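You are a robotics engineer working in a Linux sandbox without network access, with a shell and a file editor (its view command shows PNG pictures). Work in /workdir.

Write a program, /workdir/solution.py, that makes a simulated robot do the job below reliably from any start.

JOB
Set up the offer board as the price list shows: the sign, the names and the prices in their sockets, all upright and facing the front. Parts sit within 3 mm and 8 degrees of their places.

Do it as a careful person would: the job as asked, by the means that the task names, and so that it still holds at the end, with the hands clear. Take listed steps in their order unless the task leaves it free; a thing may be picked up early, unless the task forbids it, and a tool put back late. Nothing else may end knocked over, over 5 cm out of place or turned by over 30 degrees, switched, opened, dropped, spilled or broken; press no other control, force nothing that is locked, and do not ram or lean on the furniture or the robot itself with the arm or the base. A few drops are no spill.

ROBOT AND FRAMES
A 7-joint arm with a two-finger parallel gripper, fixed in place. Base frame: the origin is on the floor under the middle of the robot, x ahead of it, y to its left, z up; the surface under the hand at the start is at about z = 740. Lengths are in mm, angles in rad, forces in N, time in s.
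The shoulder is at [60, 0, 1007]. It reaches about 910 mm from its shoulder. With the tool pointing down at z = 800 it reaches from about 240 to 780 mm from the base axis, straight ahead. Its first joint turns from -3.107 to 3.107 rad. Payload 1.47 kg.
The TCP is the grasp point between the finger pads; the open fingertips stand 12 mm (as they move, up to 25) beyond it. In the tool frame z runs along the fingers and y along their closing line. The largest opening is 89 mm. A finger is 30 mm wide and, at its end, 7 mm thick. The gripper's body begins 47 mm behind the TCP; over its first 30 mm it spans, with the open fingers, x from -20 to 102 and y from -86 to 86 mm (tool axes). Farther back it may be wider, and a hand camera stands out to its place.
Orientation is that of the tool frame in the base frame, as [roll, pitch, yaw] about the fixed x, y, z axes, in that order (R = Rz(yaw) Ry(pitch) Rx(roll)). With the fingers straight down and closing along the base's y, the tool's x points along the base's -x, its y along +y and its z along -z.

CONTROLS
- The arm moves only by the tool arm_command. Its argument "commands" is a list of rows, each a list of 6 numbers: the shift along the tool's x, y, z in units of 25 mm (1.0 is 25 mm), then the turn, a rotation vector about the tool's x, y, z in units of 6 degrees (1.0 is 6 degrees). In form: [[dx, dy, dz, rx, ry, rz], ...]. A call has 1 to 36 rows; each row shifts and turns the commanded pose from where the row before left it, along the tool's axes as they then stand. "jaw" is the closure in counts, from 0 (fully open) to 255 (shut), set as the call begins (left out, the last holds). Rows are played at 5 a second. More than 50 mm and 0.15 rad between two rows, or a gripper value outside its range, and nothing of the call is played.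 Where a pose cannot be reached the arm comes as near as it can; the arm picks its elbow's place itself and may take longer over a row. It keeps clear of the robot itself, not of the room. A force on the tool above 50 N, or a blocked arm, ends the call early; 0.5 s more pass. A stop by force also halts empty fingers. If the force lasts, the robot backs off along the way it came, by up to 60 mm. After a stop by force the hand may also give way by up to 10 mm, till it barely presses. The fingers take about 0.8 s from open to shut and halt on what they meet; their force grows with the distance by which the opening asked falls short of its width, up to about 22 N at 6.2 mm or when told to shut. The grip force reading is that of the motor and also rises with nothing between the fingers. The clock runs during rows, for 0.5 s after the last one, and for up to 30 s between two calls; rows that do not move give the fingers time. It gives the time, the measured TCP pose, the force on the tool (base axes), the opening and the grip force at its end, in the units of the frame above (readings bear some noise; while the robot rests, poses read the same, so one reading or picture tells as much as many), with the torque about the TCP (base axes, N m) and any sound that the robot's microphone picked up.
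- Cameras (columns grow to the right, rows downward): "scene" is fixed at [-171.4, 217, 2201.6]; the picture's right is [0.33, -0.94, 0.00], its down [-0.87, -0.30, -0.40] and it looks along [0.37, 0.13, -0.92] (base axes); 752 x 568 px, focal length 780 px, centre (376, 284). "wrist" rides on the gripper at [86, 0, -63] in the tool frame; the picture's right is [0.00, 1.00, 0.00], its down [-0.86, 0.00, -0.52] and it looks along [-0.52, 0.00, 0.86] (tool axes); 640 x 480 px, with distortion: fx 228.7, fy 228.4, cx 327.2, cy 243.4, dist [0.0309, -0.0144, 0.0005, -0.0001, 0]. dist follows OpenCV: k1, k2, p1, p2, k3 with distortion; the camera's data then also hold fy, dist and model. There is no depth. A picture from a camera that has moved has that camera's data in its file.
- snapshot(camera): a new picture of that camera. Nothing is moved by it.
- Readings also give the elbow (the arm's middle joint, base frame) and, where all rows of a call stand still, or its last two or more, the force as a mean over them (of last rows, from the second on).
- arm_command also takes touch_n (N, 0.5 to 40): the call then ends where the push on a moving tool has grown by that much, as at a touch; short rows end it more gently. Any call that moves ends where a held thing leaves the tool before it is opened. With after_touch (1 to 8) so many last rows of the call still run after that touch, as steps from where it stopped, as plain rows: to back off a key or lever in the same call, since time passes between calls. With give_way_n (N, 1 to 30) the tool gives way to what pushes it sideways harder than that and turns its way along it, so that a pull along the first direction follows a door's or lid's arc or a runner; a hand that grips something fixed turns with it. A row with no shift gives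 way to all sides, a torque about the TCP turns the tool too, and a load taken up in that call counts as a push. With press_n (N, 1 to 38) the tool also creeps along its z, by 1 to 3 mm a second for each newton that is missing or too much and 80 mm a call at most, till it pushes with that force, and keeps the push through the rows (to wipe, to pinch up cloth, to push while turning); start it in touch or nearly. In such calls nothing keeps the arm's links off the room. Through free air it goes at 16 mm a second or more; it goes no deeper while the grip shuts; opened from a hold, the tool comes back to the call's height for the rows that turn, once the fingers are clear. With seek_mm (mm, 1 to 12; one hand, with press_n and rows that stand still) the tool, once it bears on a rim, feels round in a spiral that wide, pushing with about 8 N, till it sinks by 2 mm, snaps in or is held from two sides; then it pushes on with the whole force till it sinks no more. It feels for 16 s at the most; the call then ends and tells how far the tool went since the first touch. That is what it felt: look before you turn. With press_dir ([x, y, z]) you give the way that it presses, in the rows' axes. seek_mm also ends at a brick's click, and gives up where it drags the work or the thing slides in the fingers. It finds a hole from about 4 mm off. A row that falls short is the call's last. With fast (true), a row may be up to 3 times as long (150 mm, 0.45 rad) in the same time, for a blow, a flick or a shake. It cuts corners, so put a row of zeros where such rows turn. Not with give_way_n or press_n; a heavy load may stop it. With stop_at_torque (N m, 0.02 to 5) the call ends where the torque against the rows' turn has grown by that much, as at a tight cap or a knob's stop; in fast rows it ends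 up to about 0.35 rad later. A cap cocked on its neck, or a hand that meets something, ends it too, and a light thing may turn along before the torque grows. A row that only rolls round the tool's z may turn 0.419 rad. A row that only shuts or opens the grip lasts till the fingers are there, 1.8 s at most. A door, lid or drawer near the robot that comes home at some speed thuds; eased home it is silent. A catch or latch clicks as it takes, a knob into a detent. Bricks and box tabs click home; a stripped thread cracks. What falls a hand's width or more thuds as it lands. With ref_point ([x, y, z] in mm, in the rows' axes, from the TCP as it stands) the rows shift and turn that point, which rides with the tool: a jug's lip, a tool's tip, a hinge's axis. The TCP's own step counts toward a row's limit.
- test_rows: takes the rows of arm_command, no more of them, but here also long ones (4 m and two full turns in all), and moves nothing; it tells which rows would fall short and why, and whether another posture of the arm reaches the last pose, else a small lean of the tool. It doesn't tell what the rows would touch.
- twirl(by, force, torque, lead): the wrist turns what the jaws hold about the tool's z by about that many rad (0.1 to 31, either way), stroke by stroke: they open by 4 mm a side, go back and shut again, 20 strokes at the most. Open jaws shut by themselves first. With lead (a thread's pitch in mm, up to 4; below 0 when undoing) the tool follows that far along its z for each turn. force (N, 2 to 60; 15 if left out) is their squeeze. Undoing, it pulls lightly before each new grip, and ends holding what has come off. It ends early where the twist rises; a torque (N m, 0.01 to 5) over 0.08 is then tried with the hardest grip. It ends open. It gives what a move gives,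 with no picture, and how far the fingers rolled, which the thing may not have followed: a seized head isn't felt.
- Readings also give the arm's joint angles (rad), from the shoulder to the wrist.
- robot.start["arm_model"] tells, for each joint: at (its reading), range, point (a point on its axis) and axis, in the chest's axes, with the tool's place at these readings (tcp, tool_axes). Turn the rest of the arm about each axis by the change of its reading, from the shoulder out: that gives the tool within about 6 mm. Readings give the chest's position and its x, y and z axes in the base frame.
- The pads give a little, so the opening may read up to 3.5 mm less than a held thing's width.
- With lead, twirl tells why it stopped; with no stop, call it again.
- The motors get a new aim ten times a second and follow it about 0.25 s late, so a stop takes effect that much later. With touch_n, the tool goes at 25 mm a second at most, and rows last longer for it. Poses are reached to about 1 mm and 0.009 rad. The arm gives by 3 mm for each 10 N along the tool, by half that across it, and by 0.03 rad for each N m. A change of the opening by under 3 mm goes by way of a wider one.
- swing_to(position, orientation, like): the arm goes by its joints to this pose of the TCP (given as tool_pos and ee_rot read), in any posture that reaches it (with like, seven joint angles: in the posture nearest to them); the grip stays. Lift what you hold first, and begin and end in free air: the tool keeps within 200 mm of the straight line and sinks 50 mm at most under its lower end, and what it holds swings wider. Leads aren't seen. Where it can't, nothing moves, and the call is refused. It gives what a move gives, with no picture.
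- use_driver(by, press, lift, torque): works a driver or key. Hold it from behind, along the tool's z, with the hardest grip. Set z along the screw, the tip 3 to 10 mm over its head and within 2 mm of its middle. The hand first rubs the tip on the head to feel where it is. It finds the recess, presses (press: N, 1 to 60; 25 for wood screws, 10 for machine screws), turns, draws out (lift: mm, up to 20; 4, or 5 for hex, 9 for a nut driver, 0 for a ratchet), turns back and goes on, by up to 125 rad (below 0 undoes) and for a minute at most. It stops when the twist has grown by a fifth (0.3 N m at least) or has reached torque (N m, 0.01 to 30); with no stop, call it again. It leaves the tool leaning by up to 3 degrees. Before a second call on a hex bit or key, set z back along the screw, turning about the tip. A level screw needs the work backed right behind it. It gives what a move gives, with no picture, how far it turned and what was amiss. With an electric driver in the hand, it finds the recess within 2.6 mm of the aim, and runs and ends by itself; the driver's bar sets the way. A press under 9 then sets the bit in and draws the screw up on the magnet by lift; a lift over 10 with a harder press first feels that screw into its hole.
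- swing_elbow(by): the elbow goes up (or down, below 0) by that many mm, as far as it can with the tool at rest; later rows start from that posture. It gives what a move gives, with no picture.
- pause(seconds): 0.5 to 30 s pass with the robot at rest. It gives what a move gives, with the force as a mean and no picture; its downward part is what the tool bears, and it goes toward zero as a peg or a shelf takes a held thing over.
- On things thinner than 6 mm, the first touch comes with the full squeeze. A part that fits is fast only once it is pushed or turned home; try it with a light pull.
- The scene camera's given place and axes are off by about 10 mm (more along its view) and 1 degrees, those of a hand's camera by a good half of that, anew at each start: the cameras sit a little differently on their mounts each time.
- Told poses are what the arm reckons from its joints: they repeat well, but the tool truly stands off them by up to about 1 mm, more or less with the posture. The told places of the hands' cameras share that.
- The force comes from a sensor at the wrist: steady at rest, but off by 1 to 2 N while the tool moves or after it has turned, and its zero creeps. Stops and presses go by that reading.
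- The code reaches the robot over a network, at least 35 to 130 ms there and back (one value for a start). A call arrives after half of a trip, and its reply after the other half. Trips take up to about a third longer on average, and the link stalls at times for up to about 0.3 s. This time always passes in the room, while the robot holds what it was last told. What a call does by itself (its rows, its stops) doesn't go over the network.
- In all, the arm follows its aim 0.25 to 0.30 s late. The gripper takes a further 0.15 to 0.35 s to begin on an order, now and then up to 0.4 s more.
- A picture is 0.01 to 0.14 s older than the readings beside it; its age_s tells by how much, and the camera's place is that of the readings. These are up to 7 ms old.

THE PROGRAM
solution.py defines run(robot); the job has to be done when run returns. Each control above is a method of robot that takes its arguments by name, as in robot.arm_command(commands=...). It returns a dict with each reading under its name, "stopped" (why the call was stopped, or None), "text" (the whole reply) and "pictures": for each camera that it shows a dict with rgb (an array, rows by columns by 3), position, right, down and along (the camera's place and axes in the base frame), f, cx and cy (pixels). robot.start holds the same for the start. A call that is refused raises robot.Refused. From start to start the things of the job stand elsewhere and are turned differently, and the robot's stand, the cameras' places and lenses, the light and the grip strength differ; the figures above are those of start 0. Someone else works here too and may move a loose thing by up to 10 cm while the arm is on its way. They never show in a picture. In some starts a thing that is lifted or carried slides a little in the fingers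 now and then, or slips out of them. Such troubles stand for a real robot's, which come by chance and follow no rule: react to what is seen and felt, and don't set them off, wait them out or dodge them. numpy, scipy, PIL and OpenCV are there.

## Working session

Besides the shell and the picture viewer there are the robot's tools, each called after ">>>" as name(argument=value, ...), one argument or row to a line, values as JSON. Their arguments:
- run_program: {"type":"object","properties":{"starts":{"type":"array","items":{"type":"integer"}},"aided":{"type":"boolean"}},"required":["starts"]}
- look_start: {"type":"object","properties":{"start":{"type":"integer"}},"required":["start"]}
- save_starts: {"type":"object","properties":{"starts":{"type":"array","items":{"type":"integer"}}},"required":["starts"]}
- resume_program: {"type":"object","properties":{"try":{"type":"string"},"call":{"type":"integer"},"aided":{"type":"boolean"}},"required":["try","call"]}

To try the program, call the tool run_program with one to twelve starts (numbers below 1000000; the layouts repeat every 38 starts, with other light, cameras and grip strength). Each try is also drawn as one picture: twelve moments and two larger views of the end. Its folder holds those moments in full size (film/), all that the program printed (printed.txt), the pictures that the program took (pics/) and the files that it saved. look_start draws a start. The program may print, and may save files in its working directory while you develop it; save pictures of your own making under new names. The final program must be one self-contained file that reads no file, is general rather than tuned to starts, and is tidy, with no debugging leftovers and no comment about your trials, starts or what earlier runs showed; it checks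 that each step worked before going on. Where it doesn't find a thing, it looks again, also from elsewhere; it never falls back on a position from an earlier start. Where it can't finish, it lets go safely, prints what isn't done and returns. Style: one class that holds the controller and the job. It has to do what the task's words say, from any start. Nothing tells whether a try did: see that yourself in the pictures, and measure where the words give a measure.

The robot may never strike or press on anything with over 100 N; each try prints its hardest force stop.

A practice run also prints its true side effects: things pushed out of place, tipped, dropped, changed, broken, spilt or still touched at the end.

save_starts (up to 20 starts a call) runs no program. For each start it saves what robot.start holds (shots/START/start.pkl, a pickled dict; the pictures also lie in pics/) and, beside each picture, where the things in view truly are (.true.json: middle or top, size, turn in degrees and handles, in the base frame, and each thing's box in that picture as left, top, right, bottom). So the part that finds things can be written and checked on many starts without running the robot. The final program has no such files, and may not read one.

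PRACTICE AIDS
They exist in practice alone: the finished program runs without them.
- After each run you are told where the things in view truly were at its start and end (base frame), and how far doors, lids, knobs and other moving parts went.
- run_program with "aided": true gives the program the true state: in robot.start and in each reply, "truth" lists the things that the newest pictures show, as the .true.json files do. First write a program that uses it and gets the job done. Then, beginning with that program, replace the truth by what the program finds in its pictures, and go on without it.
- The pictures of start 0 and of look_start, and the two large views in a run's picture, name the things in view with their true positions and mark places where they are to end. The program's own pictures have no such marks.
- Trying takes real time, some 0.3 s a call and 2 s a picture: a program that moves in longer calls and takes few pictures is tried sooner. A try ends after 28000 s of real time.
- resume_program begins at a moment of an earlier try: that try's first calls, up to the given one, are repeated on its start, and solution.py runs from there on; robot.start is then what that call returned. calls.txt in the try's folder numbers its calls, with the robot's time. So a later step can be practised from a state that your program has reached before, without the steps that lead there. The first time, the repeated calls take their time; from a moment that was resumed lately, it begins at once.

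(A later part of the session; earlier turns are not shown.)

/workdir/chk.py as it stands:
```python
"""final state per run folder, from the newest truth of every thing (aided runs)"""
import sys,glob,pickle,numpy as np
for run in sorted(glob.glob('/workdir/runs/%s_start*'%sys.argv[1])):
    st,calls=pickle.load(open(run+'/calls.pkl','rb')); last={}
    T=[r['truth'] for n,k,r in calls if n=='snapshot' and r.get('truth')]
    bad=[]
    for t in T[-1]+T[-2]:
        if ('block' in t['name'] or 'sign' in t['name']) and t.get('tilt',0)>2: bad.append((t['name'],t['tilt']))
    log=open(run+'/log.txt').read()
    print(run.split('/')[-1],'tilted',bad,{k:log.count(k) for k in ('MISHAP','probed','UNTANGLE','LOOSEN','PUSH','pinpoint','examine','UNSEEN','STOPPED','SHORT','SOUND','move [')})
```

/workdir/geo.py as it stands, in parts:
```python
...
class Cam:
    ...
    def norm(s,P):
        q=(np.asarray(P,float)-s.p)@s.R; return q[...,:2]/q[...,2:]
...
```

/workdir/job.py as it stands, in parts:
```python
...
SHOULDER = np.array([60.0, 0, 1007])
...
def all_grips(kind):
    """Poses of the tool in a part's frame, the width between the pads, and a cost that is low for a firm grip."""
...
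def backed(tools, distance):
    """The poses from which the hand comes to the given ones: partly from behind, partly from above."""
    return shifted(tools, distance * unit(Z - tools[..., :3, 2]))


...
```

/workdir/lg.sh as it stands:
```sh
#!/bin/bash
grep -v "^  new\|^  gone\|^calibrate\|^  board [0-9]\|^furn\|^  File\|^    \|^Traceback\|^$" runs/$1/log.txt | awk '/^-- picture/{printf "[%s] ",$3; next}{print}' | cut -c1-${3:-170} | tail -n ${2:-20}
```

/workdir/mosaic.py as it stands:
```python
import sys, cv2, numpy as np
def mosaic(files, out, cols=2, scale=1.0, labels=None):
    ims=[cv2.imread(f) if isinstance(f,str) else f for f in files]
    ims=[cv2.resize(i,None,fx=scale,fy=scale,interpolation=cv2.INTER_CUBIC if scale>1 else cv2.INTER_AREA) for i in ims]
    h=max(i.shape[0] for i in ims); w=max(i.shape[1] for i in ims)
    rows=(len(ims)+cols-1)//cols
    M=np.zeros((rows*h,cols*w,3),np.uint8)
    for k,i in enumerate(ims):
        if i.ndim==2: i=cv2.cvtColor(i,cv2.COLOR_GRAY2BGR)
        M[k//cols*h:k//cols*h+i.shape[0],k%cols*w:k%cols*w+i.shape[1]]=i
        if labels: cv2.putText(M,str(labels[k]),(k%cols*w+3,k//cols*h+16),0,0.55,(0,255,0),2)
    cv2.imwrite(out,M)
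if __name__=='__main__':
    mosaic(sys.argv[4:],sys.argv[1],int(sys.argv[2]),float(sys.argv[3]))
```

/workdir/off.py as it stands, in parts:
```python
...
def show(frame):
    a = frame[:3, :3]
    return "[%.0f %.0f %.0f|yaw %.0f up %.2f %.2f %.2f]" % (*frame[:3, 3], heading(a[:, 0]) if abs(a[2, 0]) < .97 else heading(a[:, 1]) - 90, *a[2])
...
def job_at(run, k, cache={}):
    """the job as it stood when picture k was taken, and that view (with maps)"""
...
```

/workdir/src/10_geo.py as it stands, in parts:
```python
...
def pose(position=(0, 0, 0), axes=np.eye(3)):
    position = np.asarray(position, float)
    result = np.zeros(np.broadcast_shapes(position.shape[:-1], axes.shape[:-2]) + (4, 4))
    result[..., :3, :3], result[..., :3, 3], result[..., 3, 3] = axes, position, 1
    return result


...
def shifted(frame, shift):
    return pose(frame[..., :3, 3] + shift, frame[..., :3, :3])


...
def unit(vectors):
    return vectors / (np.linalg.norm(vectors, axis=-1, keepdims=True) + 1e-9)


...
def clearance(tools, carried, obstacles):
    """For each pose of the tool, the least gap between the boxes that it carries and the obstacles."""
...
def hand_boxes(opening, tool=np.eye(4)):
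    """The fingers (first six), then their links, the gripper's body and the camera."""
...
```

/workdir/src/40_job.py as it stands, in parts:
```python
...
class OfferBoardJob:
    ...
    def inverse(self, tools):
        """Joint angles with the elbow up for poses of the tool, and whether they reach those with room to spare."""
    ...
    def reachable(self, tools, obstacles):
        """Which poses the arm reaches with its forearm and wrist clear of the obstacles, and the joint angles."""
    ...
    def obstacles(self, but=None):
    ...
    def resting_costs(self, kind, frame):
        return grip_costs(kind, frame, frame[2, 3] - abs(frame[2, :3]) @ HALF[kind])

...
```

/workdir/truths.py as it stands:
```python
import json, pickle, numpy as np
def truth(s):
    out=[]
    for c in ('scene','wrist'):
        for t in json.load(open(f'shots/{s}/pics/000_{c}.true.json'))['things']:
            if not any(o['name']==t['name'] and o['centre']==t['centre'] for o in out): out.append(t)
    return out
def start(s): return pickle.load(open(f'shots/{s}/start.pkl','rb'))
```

>>> run_program(
  starts=[15,16,17,20,21,23,24,26,27,28],
  aided=true,
)

```text
start 15: the program ran to its end; ended at 588 s after 324 calls; force stops 0; side effects: none; picture: runs/017_start15/film.png
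truly, at the start (base frame, mm): offer board middle [533.0, -100.0, 798.0], turned -180.0 degrees; offer sign middle [533.0, 231.0, 772.0], turned -91.0 degrees; soy sauce name block middle [365.0, 25.0, 758.0], turned -77.0 degrees; number seven block middle [308.0, -567.0, 758.0], turned -46.0 degrees; number nine block middle [665.0, -295.0, 758.0], turned -177.0 degrees; number five block middle [281.0, -426.0, 758.0], turned -38.0 degrees; oyster sauce name block middle [488.0, 85.0, 758.0], turned 162.0 degrees; number five block middle [288.0, -89.0, 758.0], turned -56.0 degrees; number eight block middle [346.0, -385.0, 762.0], turned -18.0 degrees; number zero block middle [465.0, -393.0, 762.0], turned -127.0 degrees; sugar name block middle [609.0, 49.0, 758.0], turned 175.0 degrees; number three block middle [281.0, -316.0, 758.0], turned 172.0 degrees; number six block middle [315.0, -194.0, 758.0], turned 40.0 degrees; number zero block middle [273.0, -218.0, 758.0], turned 90.0 degrees; name tray middle [425.0, 233.0, 746.0], turned -91.0 degrees; vinegar name block middle [372.0, 263.0, 762.0], turned -97.0 degrees
truly, at the end (base frame, mm): offer board middle [533.0, -100.0, 798.0], turned -180.0 degrees; offer sign middle [534.0, -187.0, 874.0], turned -179.0 degrees; soy sauce name block middle [607.0, -134.0, 831.0], turned -179.0 degrees; number seven block middle [521.0, -135.0, 831.0], turned -180.0 degrees; number nine block middle [470.0, -135.0, 831.0], turned -180.0 degrees; number five block middle [430.0, -135.0, 831.0], turned -179.0 degrees; oyster sauce name block middle [607.0, -76.0, 799.0], turned -180.0 degrees; number five block middle [521.0, -77.0, 799.0], turned -179.0 degrees; number eight block middle [469.0, -77.0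, 799.0], turned -179.0 degrees; number zero block middle [430.0, -77.0, 799.0], turned -180.0 degrees; sugar name block middle [606.0, -18.0, 767.0], turned -179.0 degrees; number three block middle [520.0, -18.0, 767.0], turned -179.0 degrees; number six block middle [469.0, -19.0, 767.0], turned -180.0 degrees; number zero block middle [429.0, -20.0, 767.0], turned -179.0 degrees; name tray middle [425.0, 233.0, 746.0], turned -91.0 degrees; number two block middle [355.0, -325.0, 762.0], turned -110.0 degrees
The offer board is set up.
cpu 39 s, robot 588 s, 65 pictures

start 16: the program ran to its end; ended at 564 s after 314 calls; force stops 0; side effects: none; picture: runs/017_start16/film.png
truly, at the start (base frame, mm): offer board middle [396.0, 373.0, 798.0], turned -132.0 degrees; offer sign middle [228.0, 610.0, 772.0], turned -45.0 degrees; soy sauce name block middle [153.0, 321.0, 758.0], turned 113.0 degrees; number seven block middle [354.0, 172.0, 758.0], turned -10.0 degrees; number nine block middle [374.0, 80.0, 758.0], turned -48.0 degrees; number five block middle [617.0, 280.0, 758.0], turned -119.0 degrees; oyster sauce name block middle [50.0, 490.0, 762.0], turned 125.0 degrees; number five block middle [597.0, 328.0, 758.0], turned -160.0 degrees; number eight block middle [463.0, -18.0, 758.0], turned 170.0 degrees; number zero block middle [692.0, 25.0, 758.0], turned -99.0 degrees; sugar name block middle [280.0, 709.0, 758.0], turned -65.0 degrees; number three block middle [633.0, -53.0, 758.0], turned -162.0 degrees; number six block middle [217.0, 242.0, 758.0], turned 108.0 degrees; number zero block middle [648.0, 440.0, 758.0], turned 11.0 degrees; vinegar name block middle [93.0, 518.0, 762.0], turned -51.0 degrees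; name tray middle [152.0, 534.0, 746.0], turned -45.0 degrees
truly, at the end (base frame, mm): offer board middle [396.0, 373.0, 798.0], turned -132.0 degrees; offer sign middle [461.0, 315.0, 874.0], turned -131.0 degrees; soy sauce name block middle [471.0, 404.0, 831.0], turned -132.0 degrees; number seven block middle [414.0, 340.0, 831.0], turned -131.0 degrees; number nine block middle [380.0, 301.0, 831.0], turned -132.0 degrees; number five block middle [354.0, 271.0, 831.0], turned -132.0 degrees; oyster sauce name block middle [428.0, 443.0, 799.0], turned -132.0 degrees; number five block middle [371.0, 378.0, 799.0], turned -131.0 degrees; number eight block middle [336.0, 340.0, 799.0], turned -132.0 degrees; number zero block middle [310.0, 310.0, 799.0], turned -131.0 degrees; sugar name block middle [385.0, 481.0, 767.0], turned -131.0 degrees; number three block middle [327.0, 417.0, 767.0], turned -131.0 degrees; number six block middle [293.0, 379.0, 767.0], turned -131.0 degrees; number zero block middle [266.0, 349.0, 767.0], turned -132.0 degrees; number two block middle [481.0, 92.0, 762.0], turned -65.0 degrees; number tray middle [548.0, 117.0, 746.0], turned -45.0 degrees
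The offer board is set up.
cpu 35 s, robot 564 s, 59 pictures

start 17: the program ran to its end; ended at 580 s after 314 calls; force stops 0; side effects: none; picture: runs/017_start17/film.png
truly, at the start (base frame, mm): offer board middle [369.0, 402.0, 798.0], turned 47.0 degrees; offer sign middle [171.0, 617.0, 772.0], turned -47.0 degrees; soy sauce name block middle [232.0, 690.0, 758.0], turned -50.0 degrees; number seven block middle [419.0, 26.0, 758.0], turned 153.0 degrees; number nine block middle [570.0, 109.0, 762.0], turned -176.0 degrees; number five block middle [605.0, -22.0, 758.0], turned -67.0 degrees; oyster sauce name block middle [228.0, 251.0, 758.0], turned -97.0 degrees; number five block middle [292.0, 225.0, 758.0], turned 41.0 degrees; number eight block middle [490.0, 275.0, 762.0], turned 10.0 degrees; number zero block middle [634.0, 424.0, 758.0], turned 125.0 degrees; sugar name block middle [463.0, 615.0, 758.0], turned 134.0 degrees; number three block middle [379.0, 228.0, 758.0], turned -140.0 degrees; number six block middle [520.0, 347.0, 758.0], turned 96.0 degrees; number zero block middle [701.0, 18.0, 758.0], turned -27.0 degrees; vinegar name block middle [58.0, 553.0, 762.0], turned -51.0 degrees; name tray middle [117.0, 569.0, 746.0], turned -45.0 degrees
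truly, at the end (base frame, mm): offer board middle [369.0, 402.0, 798.0], turned 47.0 degrees; offer sign middle [306.0, 461.0, 874.0], turned 47.0 degrees; soy sauce name block middle [293.0, 372.0, 831.0], turned 47.0 degrees; number seven block middle [352.0, 435.0, 831.0], turned 47.0 degrees; number nine block middle [387.0, 471.0, 831.0], turned 47.0 degrees; number five block middle [415.0, 501.0, 831.0], turned 47.0 degrees; oyster sauce name block middle [335.0, 332.0, 799.0], turned 47.0 degrees; number five block middle [394.0, 394.0, 799.0], turned 47.0 degrees; number eight block middle [430.0, 432.0, 799.0], turned 47.0 degrees; number zero block middle [499.0, 421.0, 767.0], turned 46.0 degrees; sugar name block middle [377.0, 292.0, 767.0], turned 47.0 degrees; number three block middle [436.0, 354.0, 767.0], turned 47.0 degrees; number zero block middle [458.0, 462.0, 799.0], turned 47.0 degrees; number two block middle [445.0, 127.0, 762.0], turned -65.0 degrees; number tray middle [513.0, 152.0, 746.0], turned -45.0 degrees; number one block middle [534.0, 131.0, 762.0], turned -45.0 degrees
'SUGAR': the part cannot be set in as it is held
The offer board is set up.
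cpu 37 s, robot 580 s, 60 pictures

start 20: the program ran to its end; ended at 563 s after 334 calls; force stops 0; side effects: none; picture: runs/017_start20/film.png
truly, at the start (base frame, mm): offer board middle [481.0, 39.0, 798.0], turned -77.0 degrees; offer sign middle [530.0, 310.0, 772.0], turned -92.0 degrees; soy sauce name block middle [609.0, 278.0, 758.0], turned -110.0 degrees; number seven block middle [622.0, -217.0, 758.0], turned 155.0 degrees; number nine block middle [376.0, -351.0, 762.0], turned 162.0 degrees; number five block middle [281.0, -256.0, 758.0], turned 141.0 degrees; oyster sauce name block middle [315.0, 18.0, 758.0], turned 82.0 degrees; number five block middle [429.0, -175.0, 762.0], turned -54.0 degrees; number eight block middle [256.0, -206.0, 758.0], turned -37.0 degrees; number zero block middle [261.0, -71.0, 758.0], turned 127.0 degrees; sugar name block middle [605.0, 405.0, 758.0], turned -65.0 degrees; number three block middle [298.0, -114.0, 758.0], turned -53.0 degrees; number six block middle [465.0, -503.0, 758.0], turned 6.0 degrees; number zero block middle [417.0, -470.0, 758.0], turned -45.0 degrees; number two block middle [355.0, -225.0, 762.0], turned -110.0 degrees; number one block middle [420.0, -285.0, 762.0], turned -90.0 degrees
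truly, at the end (base frame, mm): offer board middle [481.0, 39.0, 798.0], turned -77.0 degrees; offer sign middle [566.0, 59.0, 874.0], turned -77.0 degrees; soy sauce name block middle [498.0, 120.0, 831.0], turned -77.0 degrees; number seven block middle [518.0, 36.0, 831.0], turned -76.0 degrees; number nine block middle [530.0, -14.0, 831.0], turned -77.0 degrees; number five block middle [539.0, -54.0, 831.0], turned -77.0 degrees; oyster sauce name block middle [440.0, 106.0, 799.0], turned -77.0 degrees; number five block middle [461.0, 23.0, 799.0], turned -77.0 degrees; number eight block middle [473.0, -28.0, 799.0], turned -77.0 degrees; number zero block middle [426.0, -81.0, 767.0], turned -77.0 degrees; sugar name block middle [385.0, 92.0, 767.0], turned -77.0 degrees; number three block middle [404.0, 9.0, 767.0], turned -77.0 degrees; number six block middle [417.0, -42.0, 767.0], turned -77.0 degrees; number zero block middle [483.0, -67.0, 799.0], turned -77.0 degrees; number two block middle [355.0, -225.0, 762.0], turned -110.0 degrees; number tray middle [420.0, -255.0, 746.0], turned -90.0 degrees
The offer board is set up.
cpu 37 s, robot 563 s, 63 pictures

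start 21: the program ran to its end; ended at 544 s after 296 calls; force stops 0; side effects: none; picture: runs/017_start21/film.png
truly, at the start (base frame, mm): offer board middle [348.0, 547.0, 798.0], turned -49.0 degrees; offer sign middle [185.0, 777.0, 772.0], turned -50.0 degrees; soy sauce name block middle [-8.0, 675.0, 762.0], turned -54.0 degrees; number seven block middle [666.0, 215.0, 758.0], turned -26.0 degrees; number nine block middle [311.0, 283.0, 758.0], turned -5.0 degrees; number five block middle [458.0, 158.0, 758.0], turned 157.0 degrees; oyster sauce name block middle [271.0, 374.0, 758.0], turned 13.0 degrees; number five block middle [183.0, 475.0, 758.0], turned 132.0 degrees; number eight block middle [600.0, 443.0, 758.0], turned 107.0 degrees; number zero block middle [479.0, 109.0, 758.0], turned 42.0 degrees; sugar name block middle [123.0, 462.0, 758.0], turned 129.0 degrees; number three block middle [539.0, 701.0, 758.0], turned 135.0 degrees; number six block middle [633.0, 501.0, 758.0], turned 126.0 degrees; number zero block middle [628.0, 118.0, 758.0], turned 68.0 degrees; number two block middle [445.0, 269.0, 762.0], turned -65.0 degrees; number one block middle [534.0, 272.0, 762.0], turned -45.0 degrees
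truly, at the end (base frame, mm): offer board middle [348.0, 547.0, 798.0], turned -49.0 degrees; offer sign middle [413.0, 604.0, 874.0], turned -49.0 degrees; soy sauce name block middle [325.0, 626.0, 831.0], turned -49.0 degrees; number seven block middle [382.0, 560.0, 831.0], turned -48.0 degrees; number nine block middle [416.0, 521.0, 831.0], turned -49.0 degrees; number five block middle [442.0, 492.0, 831.0], turned -49.0 degrees; oyster sauce name block middle [282.0, 587.0, 799.0], turned -49.0 degrees; number five block middle [338.0, 522.0, 799.0], turned -49.0 degrees; number eight block middle [372.0, 483.0, 799.0], turned -49.0 degrees; number zero block middle [398.0, 452.0, 799.0], turned -49.0 degrees; sugar name block middle [238.0, 550.0, 767.0], turned -49.0 degrees; number three block middle [294.0, 484.0, 767.0], turned -49.0 degrees; number six block middle [328.0, 445.0, 767.0], turned -49.0 degrees; number zero block middle [355.0, 416.0, 767.0], turned -49.0 degrees; number two block middle [445.0, 269.0, 762.0], turned -65.0 degrees; number tray middle [513.0, 293.0, 746.0], turned -45.0 degrees
The offer board is set up.
cpu 31 s, robot 544 s, 56 pictures

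start 23: the program ran to its end; ended at 584 s after 317 calls; force stops 0; side effects: none; picture: runs/017_start23/film.png
truly, at the start (base frame, mm): offer board middle [492.0, 421.0, 798.0], turned -132.0 degrees; offer sign middle [214.0, 665.0, 772.0], turned -43.0 degrees; soy sauce name block middle [271.0, 471.0, 758.0], turned 36.0 degrees; number seven block middle [509.0, 164.0, 762.0], turned -65.0 degrees; number nine block middle [374.0, 216.0, 758.0], turned 99.0 degrees; number five block middle [658.0, -89.0, 758.0], turned 88.0 degrees; oyster sauce name block middle [226.0, 259.0, 758.0], turned -20.0 degrees; number five block middle [633.0, 276.0, 758.0], turned 33.0 degrees; number eight block middle [726.0, -71.0, 758.0], turned -148.0 degrees; number zero block middle [298.0, 193.0, 758.0], turned 39.0 degrees; sugar name block middle [152.0, 361.0, 758.0], turned -139.0 degrees; number three block middle [430.0, 19.0, 758.0], turned -128.0 degrees; number six block middle [712.0, -16.0, 758.0], turned 49.0 degrees; number zero block middle [573.0, 308.0, 758.0], turned 131.0 degrees; number two block middle [481.0, 92.0, 762.0], turned -65.0 degrees; number one block middle [569.0, 95.0, 762.0], turned -45.0 degrees
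truly, at the end (base frame, mm): offer board middle [492.0, 421.0, 798.0], turned -132.0 degrees; offer sign middle [557.0, 362.0, 874.0], turned -132.0 degrees; soy sauce name block middle [568.0, 453.0, 831.0], turned -132.0 degrees; number seven block middle [510.0, 388.0, 831.0], turned -132.0 degrees; number nine block middle [476.0, 350.0, 831.0], turned -132.0 degrees; number five block middle [450.0, 320.0, 831.0], turned -132.0 degrees; oyster sauce name block middle [525.0, 491.0, 799.0], turned -132.0 degrees; number five block middle [467.0, 428.0, 799.0], turned -132.0 degrees; number eight block middle [432.0, 389.0, 799.0], turned -132.0 degrees; number zero block middle [406.0, 359.0, 799.0], turned -132.0 degrees; sugar name block middle [481.0, 530.0, 767.0], turned -132.0 degrees; number three block middle [424.0, 466.0, 767.0], turned -132.0 degrees; number six block middle [389.0, 427.0, 767.0], turned -132.0 degrees; number zero block middle [363.0, 397.0, 767.0], turned -132.0 degrees; number two block middle [481.0, 92.0, 762.0], turned -65.0 degrees; number tray middle [548.0, 117.0, 746.0], turned -45.0 degrees
The offer board is set up.
cpu 37 s, robot 584 s, 61 pictures

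start 24: the program ran to its end; ended at 513 s after 291 calls; force stops 0; side effects: none; picture: runs/017_start24/film.png
truly, at the start (base frame, mm): offer board middle [381.0, 457.0, 798.0], turned 36.0 degrees; offer sign middle [174.0, 655.0, 772.0], turned -45.0 degrees; soy sauce name block middle [159.0, 578.0, 762.0], turned -173.0 degrees; number seven block middle [568.0, 179.0, 762.0], turned -22.0 degrees; number nine block middle [260.0, 172.0, 758.0], turned 14.0 degrees; number five block middle [577.0, -87.0, 758.0], turned 74.0 degrees; oyster sauce name block middle [177.0, 318.0, 758.0], turned 35.0 degrees; number five block middle [238.0, 250.0, 758.0], turned 18.0 degrees; number eight block middle [493.0, 117.0, 762.0], turned 88.0 degrees; number zero block middle [666.0, 406.0, 758.0], turned -11.0 degrees; sugar name block middle [120.0, 357.0, 758.0], turned -98.0 degrees; number three block middle [305.0, 251.0, 758.0], turned -20.0 degrees; number six block middle [450.0, 2.0, 758.0], turned -41.0 degrees; number zero block middle [380.0, 61.0, 758.0], turned -173.0 degrees; number two block middle [440.0, 133.0, 762.0], turned -65.0 degrees; number tray middle [507.0, 158.0, 746.0], turned -45.0 degrees
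truly, at the end (base frame, mm): offer board middle [381.0, 457.0, 798.0], turned 36.0 degrees; offer sign middle [330.0, 528.0, 874.0], turned 36.0 degrees; soy sauce name block middle [300.0, 442.0, 831.0], turned 36.0 degrees; number seven block middle [371.0, 492.0, 831.0], turned 36.0 degrees; number nine block middle [412.0, 523.0, 831.0], turned 36.0 degrees; number five block middle [445.0, 547.0, 831.0], turned 36.0 degrees; oyster sauce name block middle [334.0, 395.0, 799.0], turned 36.0 degrees; number five block middle [404.0, 445.0, 799.0], turned 35.0 degrees; number eight block middle [447.0, 476.0, 799.0], turned 36.0 degrees; number zero block middle [513.0, 453.0, 767.0], turned 36.0 degrees; sugar name block middle [369.0, 348.0, 767.0], turned 36.0 degrees; number three block middle [438.0, 397.0, 767.0], turned 36.0 degrees; number six block middle [480.0, 429.0, 767.0], turned 36.0 degrees; number zero block middle [479.0, 499.0, 799.0], turned 36.0 degrees; number two block middle [440.0, 133.0, 762.0], turned -65.0 degrees; number tray middle [507.0, 158.0, 746.0], turned -45.0 degrees
The offer board is set up.
cpu 32 s, robot 513 s, 57 pictures

start 26: the program ran to its end; ended at 727 s after 382 calls; force stops 0; side effects: none; picture: runs/017_start26/film.png
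truly, at the start (base frame, mm): offer board middle [450.0, 445.0, 798.0], turned -45.0 degrees; offer sign middle [299.0, 702.0, 772.0], turned -56.0 degrees; soy sauce name block middle [213.0, 422.0, 758.0], turned 33.0 degrees; number seven block middle [407.0, 245.0, 758.0], turned -36.0 degrees; number nine block middle [686.0, 15.0, 758.0], turned 108.0 degrees; number five block middle [702.0, 319.0, 758.0], turned -127.0 degrees; oyster sauce name block middle [274.0, 334.0, 758.0], turned -87.0 degrees; number five block middle [630.0, 230.0, 762.0], turned -159.0 degrees; number eight block middle [687.0, 503.0, 758.0], turned 154.0 degrees; number zero block middle [385.0, 209.0, 758.0], turned 49.0 degrees; sugar name block middle [250.0, 686.0, 762.0], turned -73.0 degrees; number three block middle [618.0, 75.0, 762.0], turned 111.0 degrees; number six block middle [511.0, 83.0, 758.0], turned 109.0 degrees; number zero block middle [766.0, 3.0, 758.0], turned -39.0 degrees; number two block middle [552.0, 163.0, 762.0], turned -65.0 degrees; number one block middle [640.0, 166.0, 762.0], turned -45.0 degrees
truly, at the end (base frame, mm): offer board middle [450.0, 445.0, 798.0], turned -45.0 degrees; offer sign middle [512.0, 506.0, 874.0], turned -45.0 degrees; soy sauce name block middle [422.0, 522.0, 831.0], turned -45.0 degrees; number seven block middle [483.0, 461.0, 831.0], turned -45.0 degrees; number nine block middle [520.0, 424.0, 831.0], turned -45.0 degrees; number five block middle [548.0, 395.0, 831.0], turned -45.0 degrees; oyster sauce name block middle [382.0, 481.0, 799.0], turned -45.0 degrees; number five block middle [442.0, 420.0, 799.0], turned -45.0 degrees; number eight block middle [479.0, 383.0, 799.0], turned -45.0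 degrees; number zero block middle [466.0, 314.0, 767.0], turned -45.0 degrees; sugar name block middle [341.0, 440.0, 767.0], turned -45.0 degrees; number six block middle [437.0, 342.0, 767.0], turned -45.0 degrees; number zero block middle [507.0, 355.0, 799.0], turned -45.0 degrees; number two block middle [552.0, 163.0, 762.0], turned -65.0 degrees; number tray middle [619.0, 187.0, 746.0], turned -45.0 degrees; number one block middle [640.0, 166.0, 762.0], turned -45.0 degrees
'8': the part is not between the pads
'8': the part is not between the pads
'8': the part is not between the pads
The offer board is set up.
cpu 103 s, robot 727 s, 72 pictures

start 27: the program ran to its end; ended at 756 s after 403 calls; force stops 0; side effects: none; picture: runs/017_start27/film.png
truly, at the start (base frame, mm): offer board middle [472.0, 481.0, 798.0], turned 51.0 degrees; offer sign middle [264.0, 716.0, 772.0], turned -45.0 degrees; soy sauce name block middle [243.0, 393.0, 758.0], turned -156.0 degrees; number seven block middle [528.0, 249.0, 762.0], turned 22.0 degrees; number nine block middle [606.0, 11.0, 758.0], turned -11.0 degrees; number five block middle [255.0, 335.0, 758.0], turned -133.0 degrees; oyster sauce name block middle [147.0, 427.0, 758.0], turned -19.0 degrees; number five block middle [314.0, 333.0, 758.0], turned -114.0 degrees; number eight block middle [577.0, 304.0, 762.0], turned 1.0 degrees; number zero block middle [670.0, 35.0, 758.0], turned 69.0 degrees; sugar name block middle [376.0, 692.0, 758.0], turned -72.0 degrees; number three block middle [721.0, 432.0, 758.0], turned 56.0 degrees; number six block middle [390.0, 221.0, 758.0], turned 135.0 degrees; number zero block middle [492.0, 273.0, 762.0], turned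 54.0 degrees; vinegar name block middle [129.0, 624.0, 762.0], turned -51.0 degrees; name tray middle [187.0, 640.0, 746.0], turned -45.0 degrees
truly, at the end (base frame, mm): offer board middle [472.0, 481.0, 798.0], turned 51.0 degrees; offer sign middle [405.0, 536.0, 874.0], turned 51.0 degrees; soy sauce name block middle [398.0, 445.0, 831.0], turned 51.0 degrees; number seven block middle [452.0, 513.0, 831.0], turned 52.0 degrees; number nine block middle [485.0, 554.0, 831.0], turned 51.0 degrees; number five block middle [510.0, 584.0, 831.0], turned 52.0 degrees; oyster sauce name block middle [443.0, 409.0, 799.0], turned 51.0 degrees; number five block middle [498.0, 477.0, 799.0], turned 51.0 degrees; number eight block middle [530.0, 517.0, 799.0], turned 51.0 degrees; number zero block middle [555.0, 549.0, 799.0], turned 51.0 degrees; sugar name block middle [489.0, 372.0, 767.0], turned 51.0 degrees; number three block middle [543.0, 439.0, 767.0], turned 51.0 degrees; number six block middle [575.0, 481.0, 767.0], turned 51.0 degrees; number zero block middle [601.0, 512.0, 767.0], turned 51.0 degrees; number two block middle [523.0, 193.0, 762.0], turned -65.0 degrees; number tray middle [590.0, 217.0, 746.0], turned -45.0 degrees
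'3': the part is not between the pads
'3': the part is not between the pads
'3': the part cannot be set in as it is held
The offer board is set up.
cpu 67 s, robot 756 s, 73 pictures

start 28: the program ran to its end; ended at 611 s after 325 calls; force stops 0; side effects: none; picture: runs/017_start28/film.png
truly, at the start (base frame, mm): offer board middle [517.0, 417.0, 798.0], turned 43.0 degrees; offer sign middle [297.0, 607.0, 772.0], turned -52.0 degrees; soy sauce name block middle [83.0, 404.0, 758.0], turned -45.0 degrees; number seven block middle [452.0, 191.0, 758.0], turned -84.0 degrees; number nine block middle [404.0, 109.0, 758.0], turned 48.0 degrees; number five block middle [729.0, 290.0, 758.0], turned 29.0 degrees; oyster sauce name block middle [154.0, 441.0, 762.0], turned -73.0 degrees; number five block middle [307.0, 382.0, 758.0], turned -21.0 degrees; number eight block middle [436.0, 72.0, 758.0], turned -82.0 degrees; number zero block middle [572.0, -36.0, 758.0], turned 11.0 degrees; sugar name block middle [211.0, 564.0, 762.0], turned 128.0 degrees; number three block middle [329.0, 205.0, 758.0], turned 38.0 degrees; number six block middle [703.0, -60.0, 758.0], turned 91.0 degrees; number zero block middle [846.0, 32.0, 758.0], turned 13.0 degrees; vinegar name block middle [152.0, 531.0, 762.0], turned -58.0 degrees; name tray middle [212.0, 540.0, 746.0], turned -52.0 degrees
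truly, at the end (base frame, mm): offer board middle [517.0, 417.0, 798.0], turned 43.0 degrees; offer sign middle [458.0, 481.0, 874.0], turned 43.0 degrees; soy sauce name block middle [438.0, 393.0, 831.0], turned 43.0 degrees; number seven block middle [502.0, 451.0, 831.0], turned 43.0 degrees; number nine block middle [540.0, 486.0, 831.0], turned 43.0 degrees; number five block middle [570.0, 513.0, 831.0], turned 42.0 degrees; oyster sauce name block middle [478.0, 350.0, 799.0], turned 43.0 degrees; number five block middle [541.0, 408.0, 799.0], turned 43.0 degrees; number eight block middle [579.0, 443.0, 799.0], turned 42.0 degrees; number zero block middle [649.0, 428.0, 767.0], turned 43.0 degrees; sugar name block middle [517.0, 307.0, 767.0], turned 43.0 degrees; number three block middle [580.0, 365.0, 767.0], turned 43.0 degrees; number six block middle [619.0, 401.0, 767.0], turned 43.0 degrees; number zero block middle [609.0, 470.0, 799.0], turned 42.0 degrees; number two block middle [552.0, 92.0, 762.0], turned -65.0 degrees; number tray middle [619.0, 117.0, 746.0], turned -45.0 degrees
The offer board is set up.
cpu 41 s, robot 611 s, 62 pictures
```

```bash
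cd /workdir && python chk.py 017 | cut -c1-200; echo; ./lg.sh 017_start17 400 | head -16; echo; ./lg.sh 017_start26 400 | sed -n '/serve 6/,/serve 7/p' | head -50; echo; ./lg.sh 017_start27 400 | sed -n '/serve 1 /,/serve 2/p' | head -50
```

```text
017_start15 tilted [] {'MISHAP': 0, 'probed': 5, 'UNTANGLE': 1, 'LOOSEN': 0, 'PUSH': 0, 'pinpoint': 1, 'examine': 5, 'UNSEEN': 0, 'STOPPED': 0, 'SHORT': 0, 'SOUND': 0, 'move [': 13}
017_start16 tilted [] {'MISHAP': 0, 'probed': 0, 'UNTANGLE': 0, 'LOOSEN': 0, 'PUSH': 0, 'pinpoint': 0, 'examine': 5, 'UNSEEN': 0, 'STOPPED': 0, 'SHORT': 0, 'SOUND': 0, 'move [': 14}
017_start17 tilted [] {'MISHAP': 1, 'probed': 4, 'UNTANGLE': 0, 'LOOSEN': 0, 'PUSH': 0, 'pinpoint': 0, 'examine': 2, 'UNSEEN': 0, 'STOPPED': 0, 'SHORT': 0, 'SOUND': 0, 'move [': 14}
017_start20 tilted [] {'MISHAP': 0, 'probed': 13, 'UNTANGLE': 1, 'LOOSEN': 0, 'PUSH': 0, 'pinpoint': 0, 'examine': 4, 'UNSEEN': 0, 'STOPPED': 0, 'SHORT': 0, 'SOUND': 0, 'move [': 13}
017_start21 tilted [] {'MISHAP': 0, 'probed': 0, 'UNTANGLE': 0, 'LOOSEN': 0, 'PUSH': 0, 'pinpoint': 0, 'examine': 4, 'UNSEEN': 0, 'STOPPED': 0, 'SHORT': 0, 'SOUND': 0, 'move [': 13}
017_start23 tilted [] {'MISHAP': 0, 'probed': 2, 'UNTANGLE': 1, 'LOOSEN': 0, 'PUSH': 0, 'pinpoint': 0, 'examine': 5, 'UNSEEN': 0, 'STOPPED': 0, 'SHORT': 0, 'SOUND': 0, 'move [': 13}
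017_start24 tilted [] {'MISHAP': 0, 'probed': 2, 'UNTANGLE': 0, 'LOOSEN': 0, 'PUSH': 0, 'pinpoint': 0, 'examine': 3, 'UNSEEN': 0, 'STOPPED': 0, 'SHORT': 0, 'SOUND': 0, 'move [': 13}
017_start26 tilted [] {'MISHAP': 3, 'probed': 8, 'UNTANGLE': 0, 'LOOSEN': 0, 'PUSH': 0, 'pinpoint': 0, 'examine': 6, 'UNSEEN': 0, 'STOPPED': 0, 'SHORT': 0, 'SOUND': 0, 'move [': 17}
017_start27 tilted [] {'MISHAP': 3, 'probed': 2, 'UNTANGLE': 0, 'LOOSEN': 0, 'PUSH': 0, 'pinpoint': 0, 'examine': 7, 'UNSEEN': 0, 'STOPPED': 0, 'SHORT': 0, 'SOUND': 0, 'move [': 19}
017_start28 tilted [] {'MISHAP': 0, 'probed': 0, 'UNTANGLE': 0, 'LOOSEN': 0, 'PUSH': 0, 'pinpoint': 0, 'examine': 5, 'UNSEEN': 0, 'STOPPED': 0, 'SHORT': 0, 'SOUND': 0, 'move [': 15}

[1] [2] [3] [4] [5] [6] [7] [8] [9] examine name [462 614 758|yaw 134 up -0.00 -0.00 1.00] 1
[10] serve 0 SUGAR [463 614 758|yaw 133 up -0.00 0.00 1.00]
[11] move [478 599 783|yaw 133 up 0.34 -0.00 -0.94] open 36 to 0  grip [-21.1   0.   25.1]
picked 17.9 18.0
[12]   hold 0.78 [-2.1  0.9  5.8] 7.6
MISHAP the part cannot be set in as it is held [364 275 939|yaw 47 up 0.34 -0.00 -0.94] 
[13]   hold 0.95 [0.5 0.3 0. ] 0.2
  lowered 1.1 [1.6 0.9]
serve 0 SUGAR [487 201 763|yaw 26 up 0.00 0.00 1.00]
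[14] move [486 201 784|yaw 25 up -0.00 -0.00 -1.00] open 36 to 0  grip [ 0.  0. 22.]
picked 17.9 18.0
[15]   hold 0.91 [-0.4  0.9 -0.2] 0.8
  line up [ -0.4  -1.5 149.7   0.1   1.2  -0.5]
  lowered 0.5 [0.4 0.3]
[16]   shows SUGAR 1.0 42
serve 1 3 [380 227 758|yaw -138 up 0.00 -0.00 1.00]

serve 6 8 [687 504 759|yaw 154 up -0.00 0.00 1.00]
[37] move [683 500 776|yaw 49 up 0.34 0.00 -0.94] open 55 to None [595 260 763|yaw 26 up 0.00 0.00 1.00] grip [ 0.   5.1 17. ]
picked 29.5 26.0
MISHAP the part is not between the pads [675 491 845|yaw 49 up 0.34 -0.00 -0.94] 
[38] serve 6 8 [686 505 759|yaw 152 up -0.00 -0.00 1.00]
[39] move [683 501 780|yaw 47 up 0.34 0.00 -0.94] open 55 to None [595 260 763|yaw 26 up 0.00 0.00 1.00] grip [ 0.   5.1 21. ]
picked 29.5 26.0
MISHAP the part is not between the pads [674 492 849|yaw 47 up 0.34 -0.00 -0.94] 
[40] serve 6 8 [686 505 759|yaw 151 up -0.00 -0.00 1.00]
[41] move [683 501 780|yaw 46 up 0.34 -0.00 -0.94] open 55 to None [595 260 763|yaw 26 up 0.00 0.00 1.00] grip [ 0.   5.1 21. ]
picked 29.5 26.0
MISHAP the part is not between the pads [674 492 848|yaw 46 up 0.34 -0.00 -0.94] 
[42] serve 6 8 [685 506 759|yaw 150 up 0.00 -0.00 1.00]
[43] move [680 497 788|yaw 60 up 0.34 0.00 -0.94] open 44 to None [595 260 763|yaw 26 up 0.00 0.00 1.00] grip [ 0.  11.1 29. ]
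picked 26.0 26.0
[44]   hold 0.75 [-0.8 -0.  -1. ] 0.2
  lowered -1.0 [-0.4 -1.1]
serve 6 8 [596 260 762|yaw 26 up -0.00 0.00 1.00]
[45] move [597 261 785|yaw 26 up -0.00 0.00 -1.00] open 36 to 6  grip [ 0.  0. 22.]
picked 18.0 18.0
[46]   hold 0.82 [-0.3 -0.2 -0.5] 0.3
  line up [  0.1  -0.4 114.9   0.   -0.4   0.1]
  lowered 6.1 [-0.2 -0.5]
[47]   hold 0.86 [-0.8 -0.3  0.4] 0.1
  probed 0.0 0.0 -0.1
[48]   shows 8 1.0 32
serve 7 0 [766 4 759|yaw -39 up 0.00 -0.00 1.00]

[20] serve 1 3 [723 431 759|yaw 55 up -0.00 0.00 1.00]
[21] move [716 434 783|yaw -19 up 0.50 0.00 -0.87] open 55 to 1  grip [ 0.   7.4 23.9]
picked 29.6 26.0
MISHAP the part is not between the pads [699 440 851|yaw -19 up 0.50 0.01 -0.86] 
[22] serve 1 3 [723 431 759|yaw 56 up -0.00 -0.00 1.00]
[23] move [711 438 783|yaw -20 up 0.50 0.00 -0.87] open 55 to 1  grip [ 0.  13.4 23.9]
picked 29.3 26.0
MISHAP the part is not between the pads [694 444 850|yaw -20 up 0.51 -0.00 -0.86] 
[24] serve 1 3 [724 434 759|yaw 58 up -0.00 -0.00 1.00]
[25] move [715 437 783|yaw -19 up 0.50 0.00 -0.87] open 55 to 1  grip [ 0.   9.4 23.9]
picked 26.4 26.0
[26]   hold 0.58 [-4.3 -0.2  2.1] 18.1
MISHAP the part cannot be set in as it is held [536 445 933|yaw -39 up 0.50 -0.00 -0.87] 
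[27]   hold 0.73 [-6.5 -0.1  5.8] 0.0
  lowered -4.7 [-3.4 -0. ]
serve 1 3 [238 488 755|yaw 70 up -0.00 0.00 1.00]
[28] serve 1 3 [252 484 759|yaw 76 up -0.00 -0.00 1.00]
[29] move [251 485 781|yaw 76 up -0.00 0.00 -1.00] open 36 to 1  grip [ 0.  0. 22.]
picked 18.0 18.0
[30]   hold 0.9 [ 0.4 -0.2  1.1] 0.5
  line up [  1.1  -0.3 148.6  -0.2  -0.3   0. ]
  lowered 0.1 [0.9 0.3]
[31]   shows 3 1.0 32
serve 2 6 [393 223 759|yaw 138 up -0.00 0.00 1.00]
```

```bash
cd /workdir && cat > t39.py <<'E'
from off import *
def why(J,p):
    g=all_grips(p.kind); c=J.resting_costs(p.kind,p.pose); ok=np.flatnonzero(np.isfinite(c)); tools=p.pose@g.poses[ok]; W=g.widths[ok]
    ob=J.obstacles(p); tilt=np.degrees(np.arctan2(tools[:,2,0],-tools[:,2,2])).round()
    hand=np.ones(len(ok),bool)
    for w in np.unique(W):
        for way in (tools,backed(tools,30),shifted(tools,30*Z),backed(tools,70)): hand[W==w]&=clearance(way[W==w],hand_boxes(w+8),ob)>2
    ik=np.all([J.inverse(w)[1] for w in (tools,backed(tools,70),shifted(tools,70*Z))],0)
    limb=np.all([J.reachable(w,ob)[0] for w in (tools,backed(tools,70),shifted(tools,70*Z))],0)
    el=J.inverse(tools)[0][:,3]
    out=np.round(np.sum(tools[:,:2,2]*unit((p.pose[:3,3]-SHOULDER)[:2]),1),2)
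    print(show(p.pose),'radius',np.linalg.norm((p.pose[:3,3]-SHOULDER)[:2]).round(),'in board',show(np.linalg.inv(J.board)@p.pose))
    for w in np.unique(W):
        for t in np.unique(tilt):
            m=(W==w)&(tilt==t)&(out>0)
            if m.any(): print('  w',w,'tilt',t,'n',m.sum(),'hand',(m&hand).sum(),'ik',(m&ik).sum(),'limb',(m&limb).sum(),'all',(m&hand&limb).sum(),'elbow',el[m].max().round(2))
for a in sys.argv[1:]:
    run,k,l=a.split(':'); J,v=job_at(run,int(k)); why(J,[p for p in J.parts if p.label==l and p.socket is None][0])
E
python t39.py 017_start26:38:8 017_start27:22:3
```

```text
Traceback (most recent call last):
  File "/workdir/t39.py", line 18, in <module>
    run,k,l=a.split(':'); J,v=job_at(run,int(k)); why(J,[p for p in J.parts if p.label==l and p.socket is None][0])
                                                        ~~~~~~~~~~~~~~~~~~~~~~~~~~~~~~~~~~~~~~~~~~~~~~~~~~~~~~~^^^
IndexError: list index out of range
```

```bash
cd /workdir && python t39.py 017_start26:39:8 017_start27:23:3
```

```text
[686 505 759|yaw 152 up -0.00 -0.00 1.00] radius 805.0 in board [124 210 18|yaw -162 up -0.00 -0.00 1.00]
  w 18.0 tilt -60.0 n 64 hand 0 ik 0 limb 0 all 0 elbow 0.1
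  w 18.0 tilt -50.0 n 63 hand 7 ik 0 limb 0 all 0 elbow 0.74
  w 18.0 tilt -40.0 n 60 hand 60 ik 0 limb 0 all 0 elbow 0.63
  w 18.0 tilt -30.0 n 60 hand 60 ik 0 limb 0 all 0 elbow 0.61
  w 18.0 tilt -20.0 n 73 hand 73 ik 0 limb 0 all 0 elbow 0.6
  w 18.0 tilt -10.0 n 85 hand 85 ik 0 limb 0 all 0 elbow 0.58
  w 18.0 tilt 10.0 n 85 hand 85 ik 0 limb 0 all 0 elbow 0.58
  w 18.0 tilt 20.0 n 73 hand 73 ik 0 limb 0 all 0 elbow 0.6
  w 18.0 tilt 30.0 n 60 hand 60 ik 0 limb 0 all 0 elbow 0.61
  w 18.0 tilt 40.0 n 60 hand 60 ik 0 limb 0 all 0 elbow 0.63
  w 18.0 tilt 50.0 n 63 hand 63 ik 0 limb 0 all 0 elbow 0.74
  w 18.0 tilt 60.0 n 64 hand 43 ik 0 limb 0 all 0 elbow 0.1
  w 18.0 tilt 70.0 n 63 hand 5 ik 0 limb 0 all 0 elbow 0.21
  w 26.0 tilt -60.0 n 49 hand 0 ik 49 limb 0 all 0 elbow 1.28
  w 26.0 tilt -50.0 n 48 hand 0 ik 48 limb 0 all 0 elbow 1.26
  w 26.0 tilt -40.0 n 48 hand 0 ik 48 limb 0 all 0 elbow 1.23
  w 26.0 tilt -30.0 n 47 hand 0 ik 47 limb 29 all 0 elbow 1.1
  w 26.0 tilt -20.0 n 57 hand 42 ik 12 limb 12 all 1 elbow 0.76
  w 26.0 tilt -10.0 n 67 hand 67 ik 0 limb 0 all 0 elbow 0.63
  w 26.0 tilt 10.0 n 67 hand 67 ik 0 limb 0 all 0 elbow 0.63
  w 26.0 tilt 20.0 n 57 hand 42 ik 12 limb 12 all 1 elbow 0.76
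  w 26.0 tilt 30.0 n 47 hand 0 ik 47 limb 29 all 0 elbow 1.1
  w 26.0 tilt 40.0 n 48 hand 0 ik 48 limb 0 all 0 elbow 1.23
  w 26.0 tilt 50.0 n 48 hand 0 ik 48 limb 0 all 0 elbow 1.26
  w 26.0 tilt 60.0 n 49 hand 0 ik 49 limb 0 all 0 elbow 1.28
  w 26.0 tilt 70.0 n 49 hand 0 ik 49 limb 0 all 0 elbow 1.33
[723 431 759|yaw 56 up -0.00 -0.00 1.00] radius 791.0 in board [117 -226 18|yaw 5 up -0.00 -0.00 1.00]
  w 18.0 tilt -60.0 n 64 hand 0 ik 64 limb 0 all 0 elbow 1.38
  w 18.0 tilt -50.0 n 63 hand 0 ik 63 limb 9 all 0 elbow 1.35
  w 18.0 tilt -40.0 n 60 hand 0 ik 60 limb 55 all 0 elbow 1.34
  w 18.0 tilt -30.0 n 60 hand 0 ik 60 limb 60 all 0 elbow 1.24
  w 18.0 tilt -20.0 n 73 hand 0 ik 52 limb 52 all 0 elbow 0.99
  w 18.0 tilt -10.0 n 85 hand 0 ik 0 limb 0 all 0 elbow 0.69
  w 18.0 tilt 10.0 n 85 hand 0 ik 0 limb 0 all 0 elbow 0.69
  w 18.0 tilt 20.0 n 73 hand 0 ik 52 limb 52 all 0 elbow 0.99
  w 18.0 tilt 30.0 n 60 hand 0 ik 60 limb 60 all 0 elbow 1.24
  w 18.0 tilt 40.0 n 60 hand 0 ik 60 limb 52 all 0 elbow 1.34
  w 18.0 tilt 50.0 n 63 hand 0 ik 63 limb 9 all 0 elbow 1.35
  w 18.0 tilt 60.0 n 64 hand 0 ik 64 limb 0 all 0 elbow 1.38
  w 18.0 tilt 70.0 n 63 hand 0 ik 63 limb 0 all 0 elbow 1.44
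  w 26.0 tilt -60.0 n 49 hand 0 ik 0 limb 0 all 0 elbow 0.13
  w 26.0 tilt -50.0 n 48 hand 0 ik 0 limb 0 all 0 elbow 0.73
  w 26.0 tilt -40.0 n 48 hand 19 ik 0 limb 0 all 0 elbow 0.65
  w 26.0 tilt -30.0 n 47 hand 47 ik 0 limb 0 all 0 elbow 0.62
  w 26.0 tilt -20.0 n 57 hand 57 ik 0 limb 0 all 0 elbow 0.61
  w 26.0 tilt -10.0 n 67 hand 67 ik 0 limb 0 all 0 elbow 0.59
  w 26.0 tilt 10.0 n 67 hand 0 ik 0 limb 0 all 0 elbow 0.59
  w 26.0 tilt 20.0 n 57 hand 26 ik 0 limb 0 all 0 elbow 0.61
  w 26.0 tilt 30.0 n 47 hand 47 ik 0 limb 0 all 0 elbow 0.62
  w 26.0 tilt 40.0 n 48 hand 48 ik 0 limb 0 all 0 elbow 0.65
  w 26.0 tilt 50.0 n 48 hand 48 ik 0 limb 0 all 0 elbow 0.7
  w 26.0 tilt 60.0 n 49 hand 49 ik 0 limb 0 all 0 elbow 0.13
  w 26.0 tilt 70.0 n 49 hand 19 ik 0 limb 0 all 0 elbow 0.27
```

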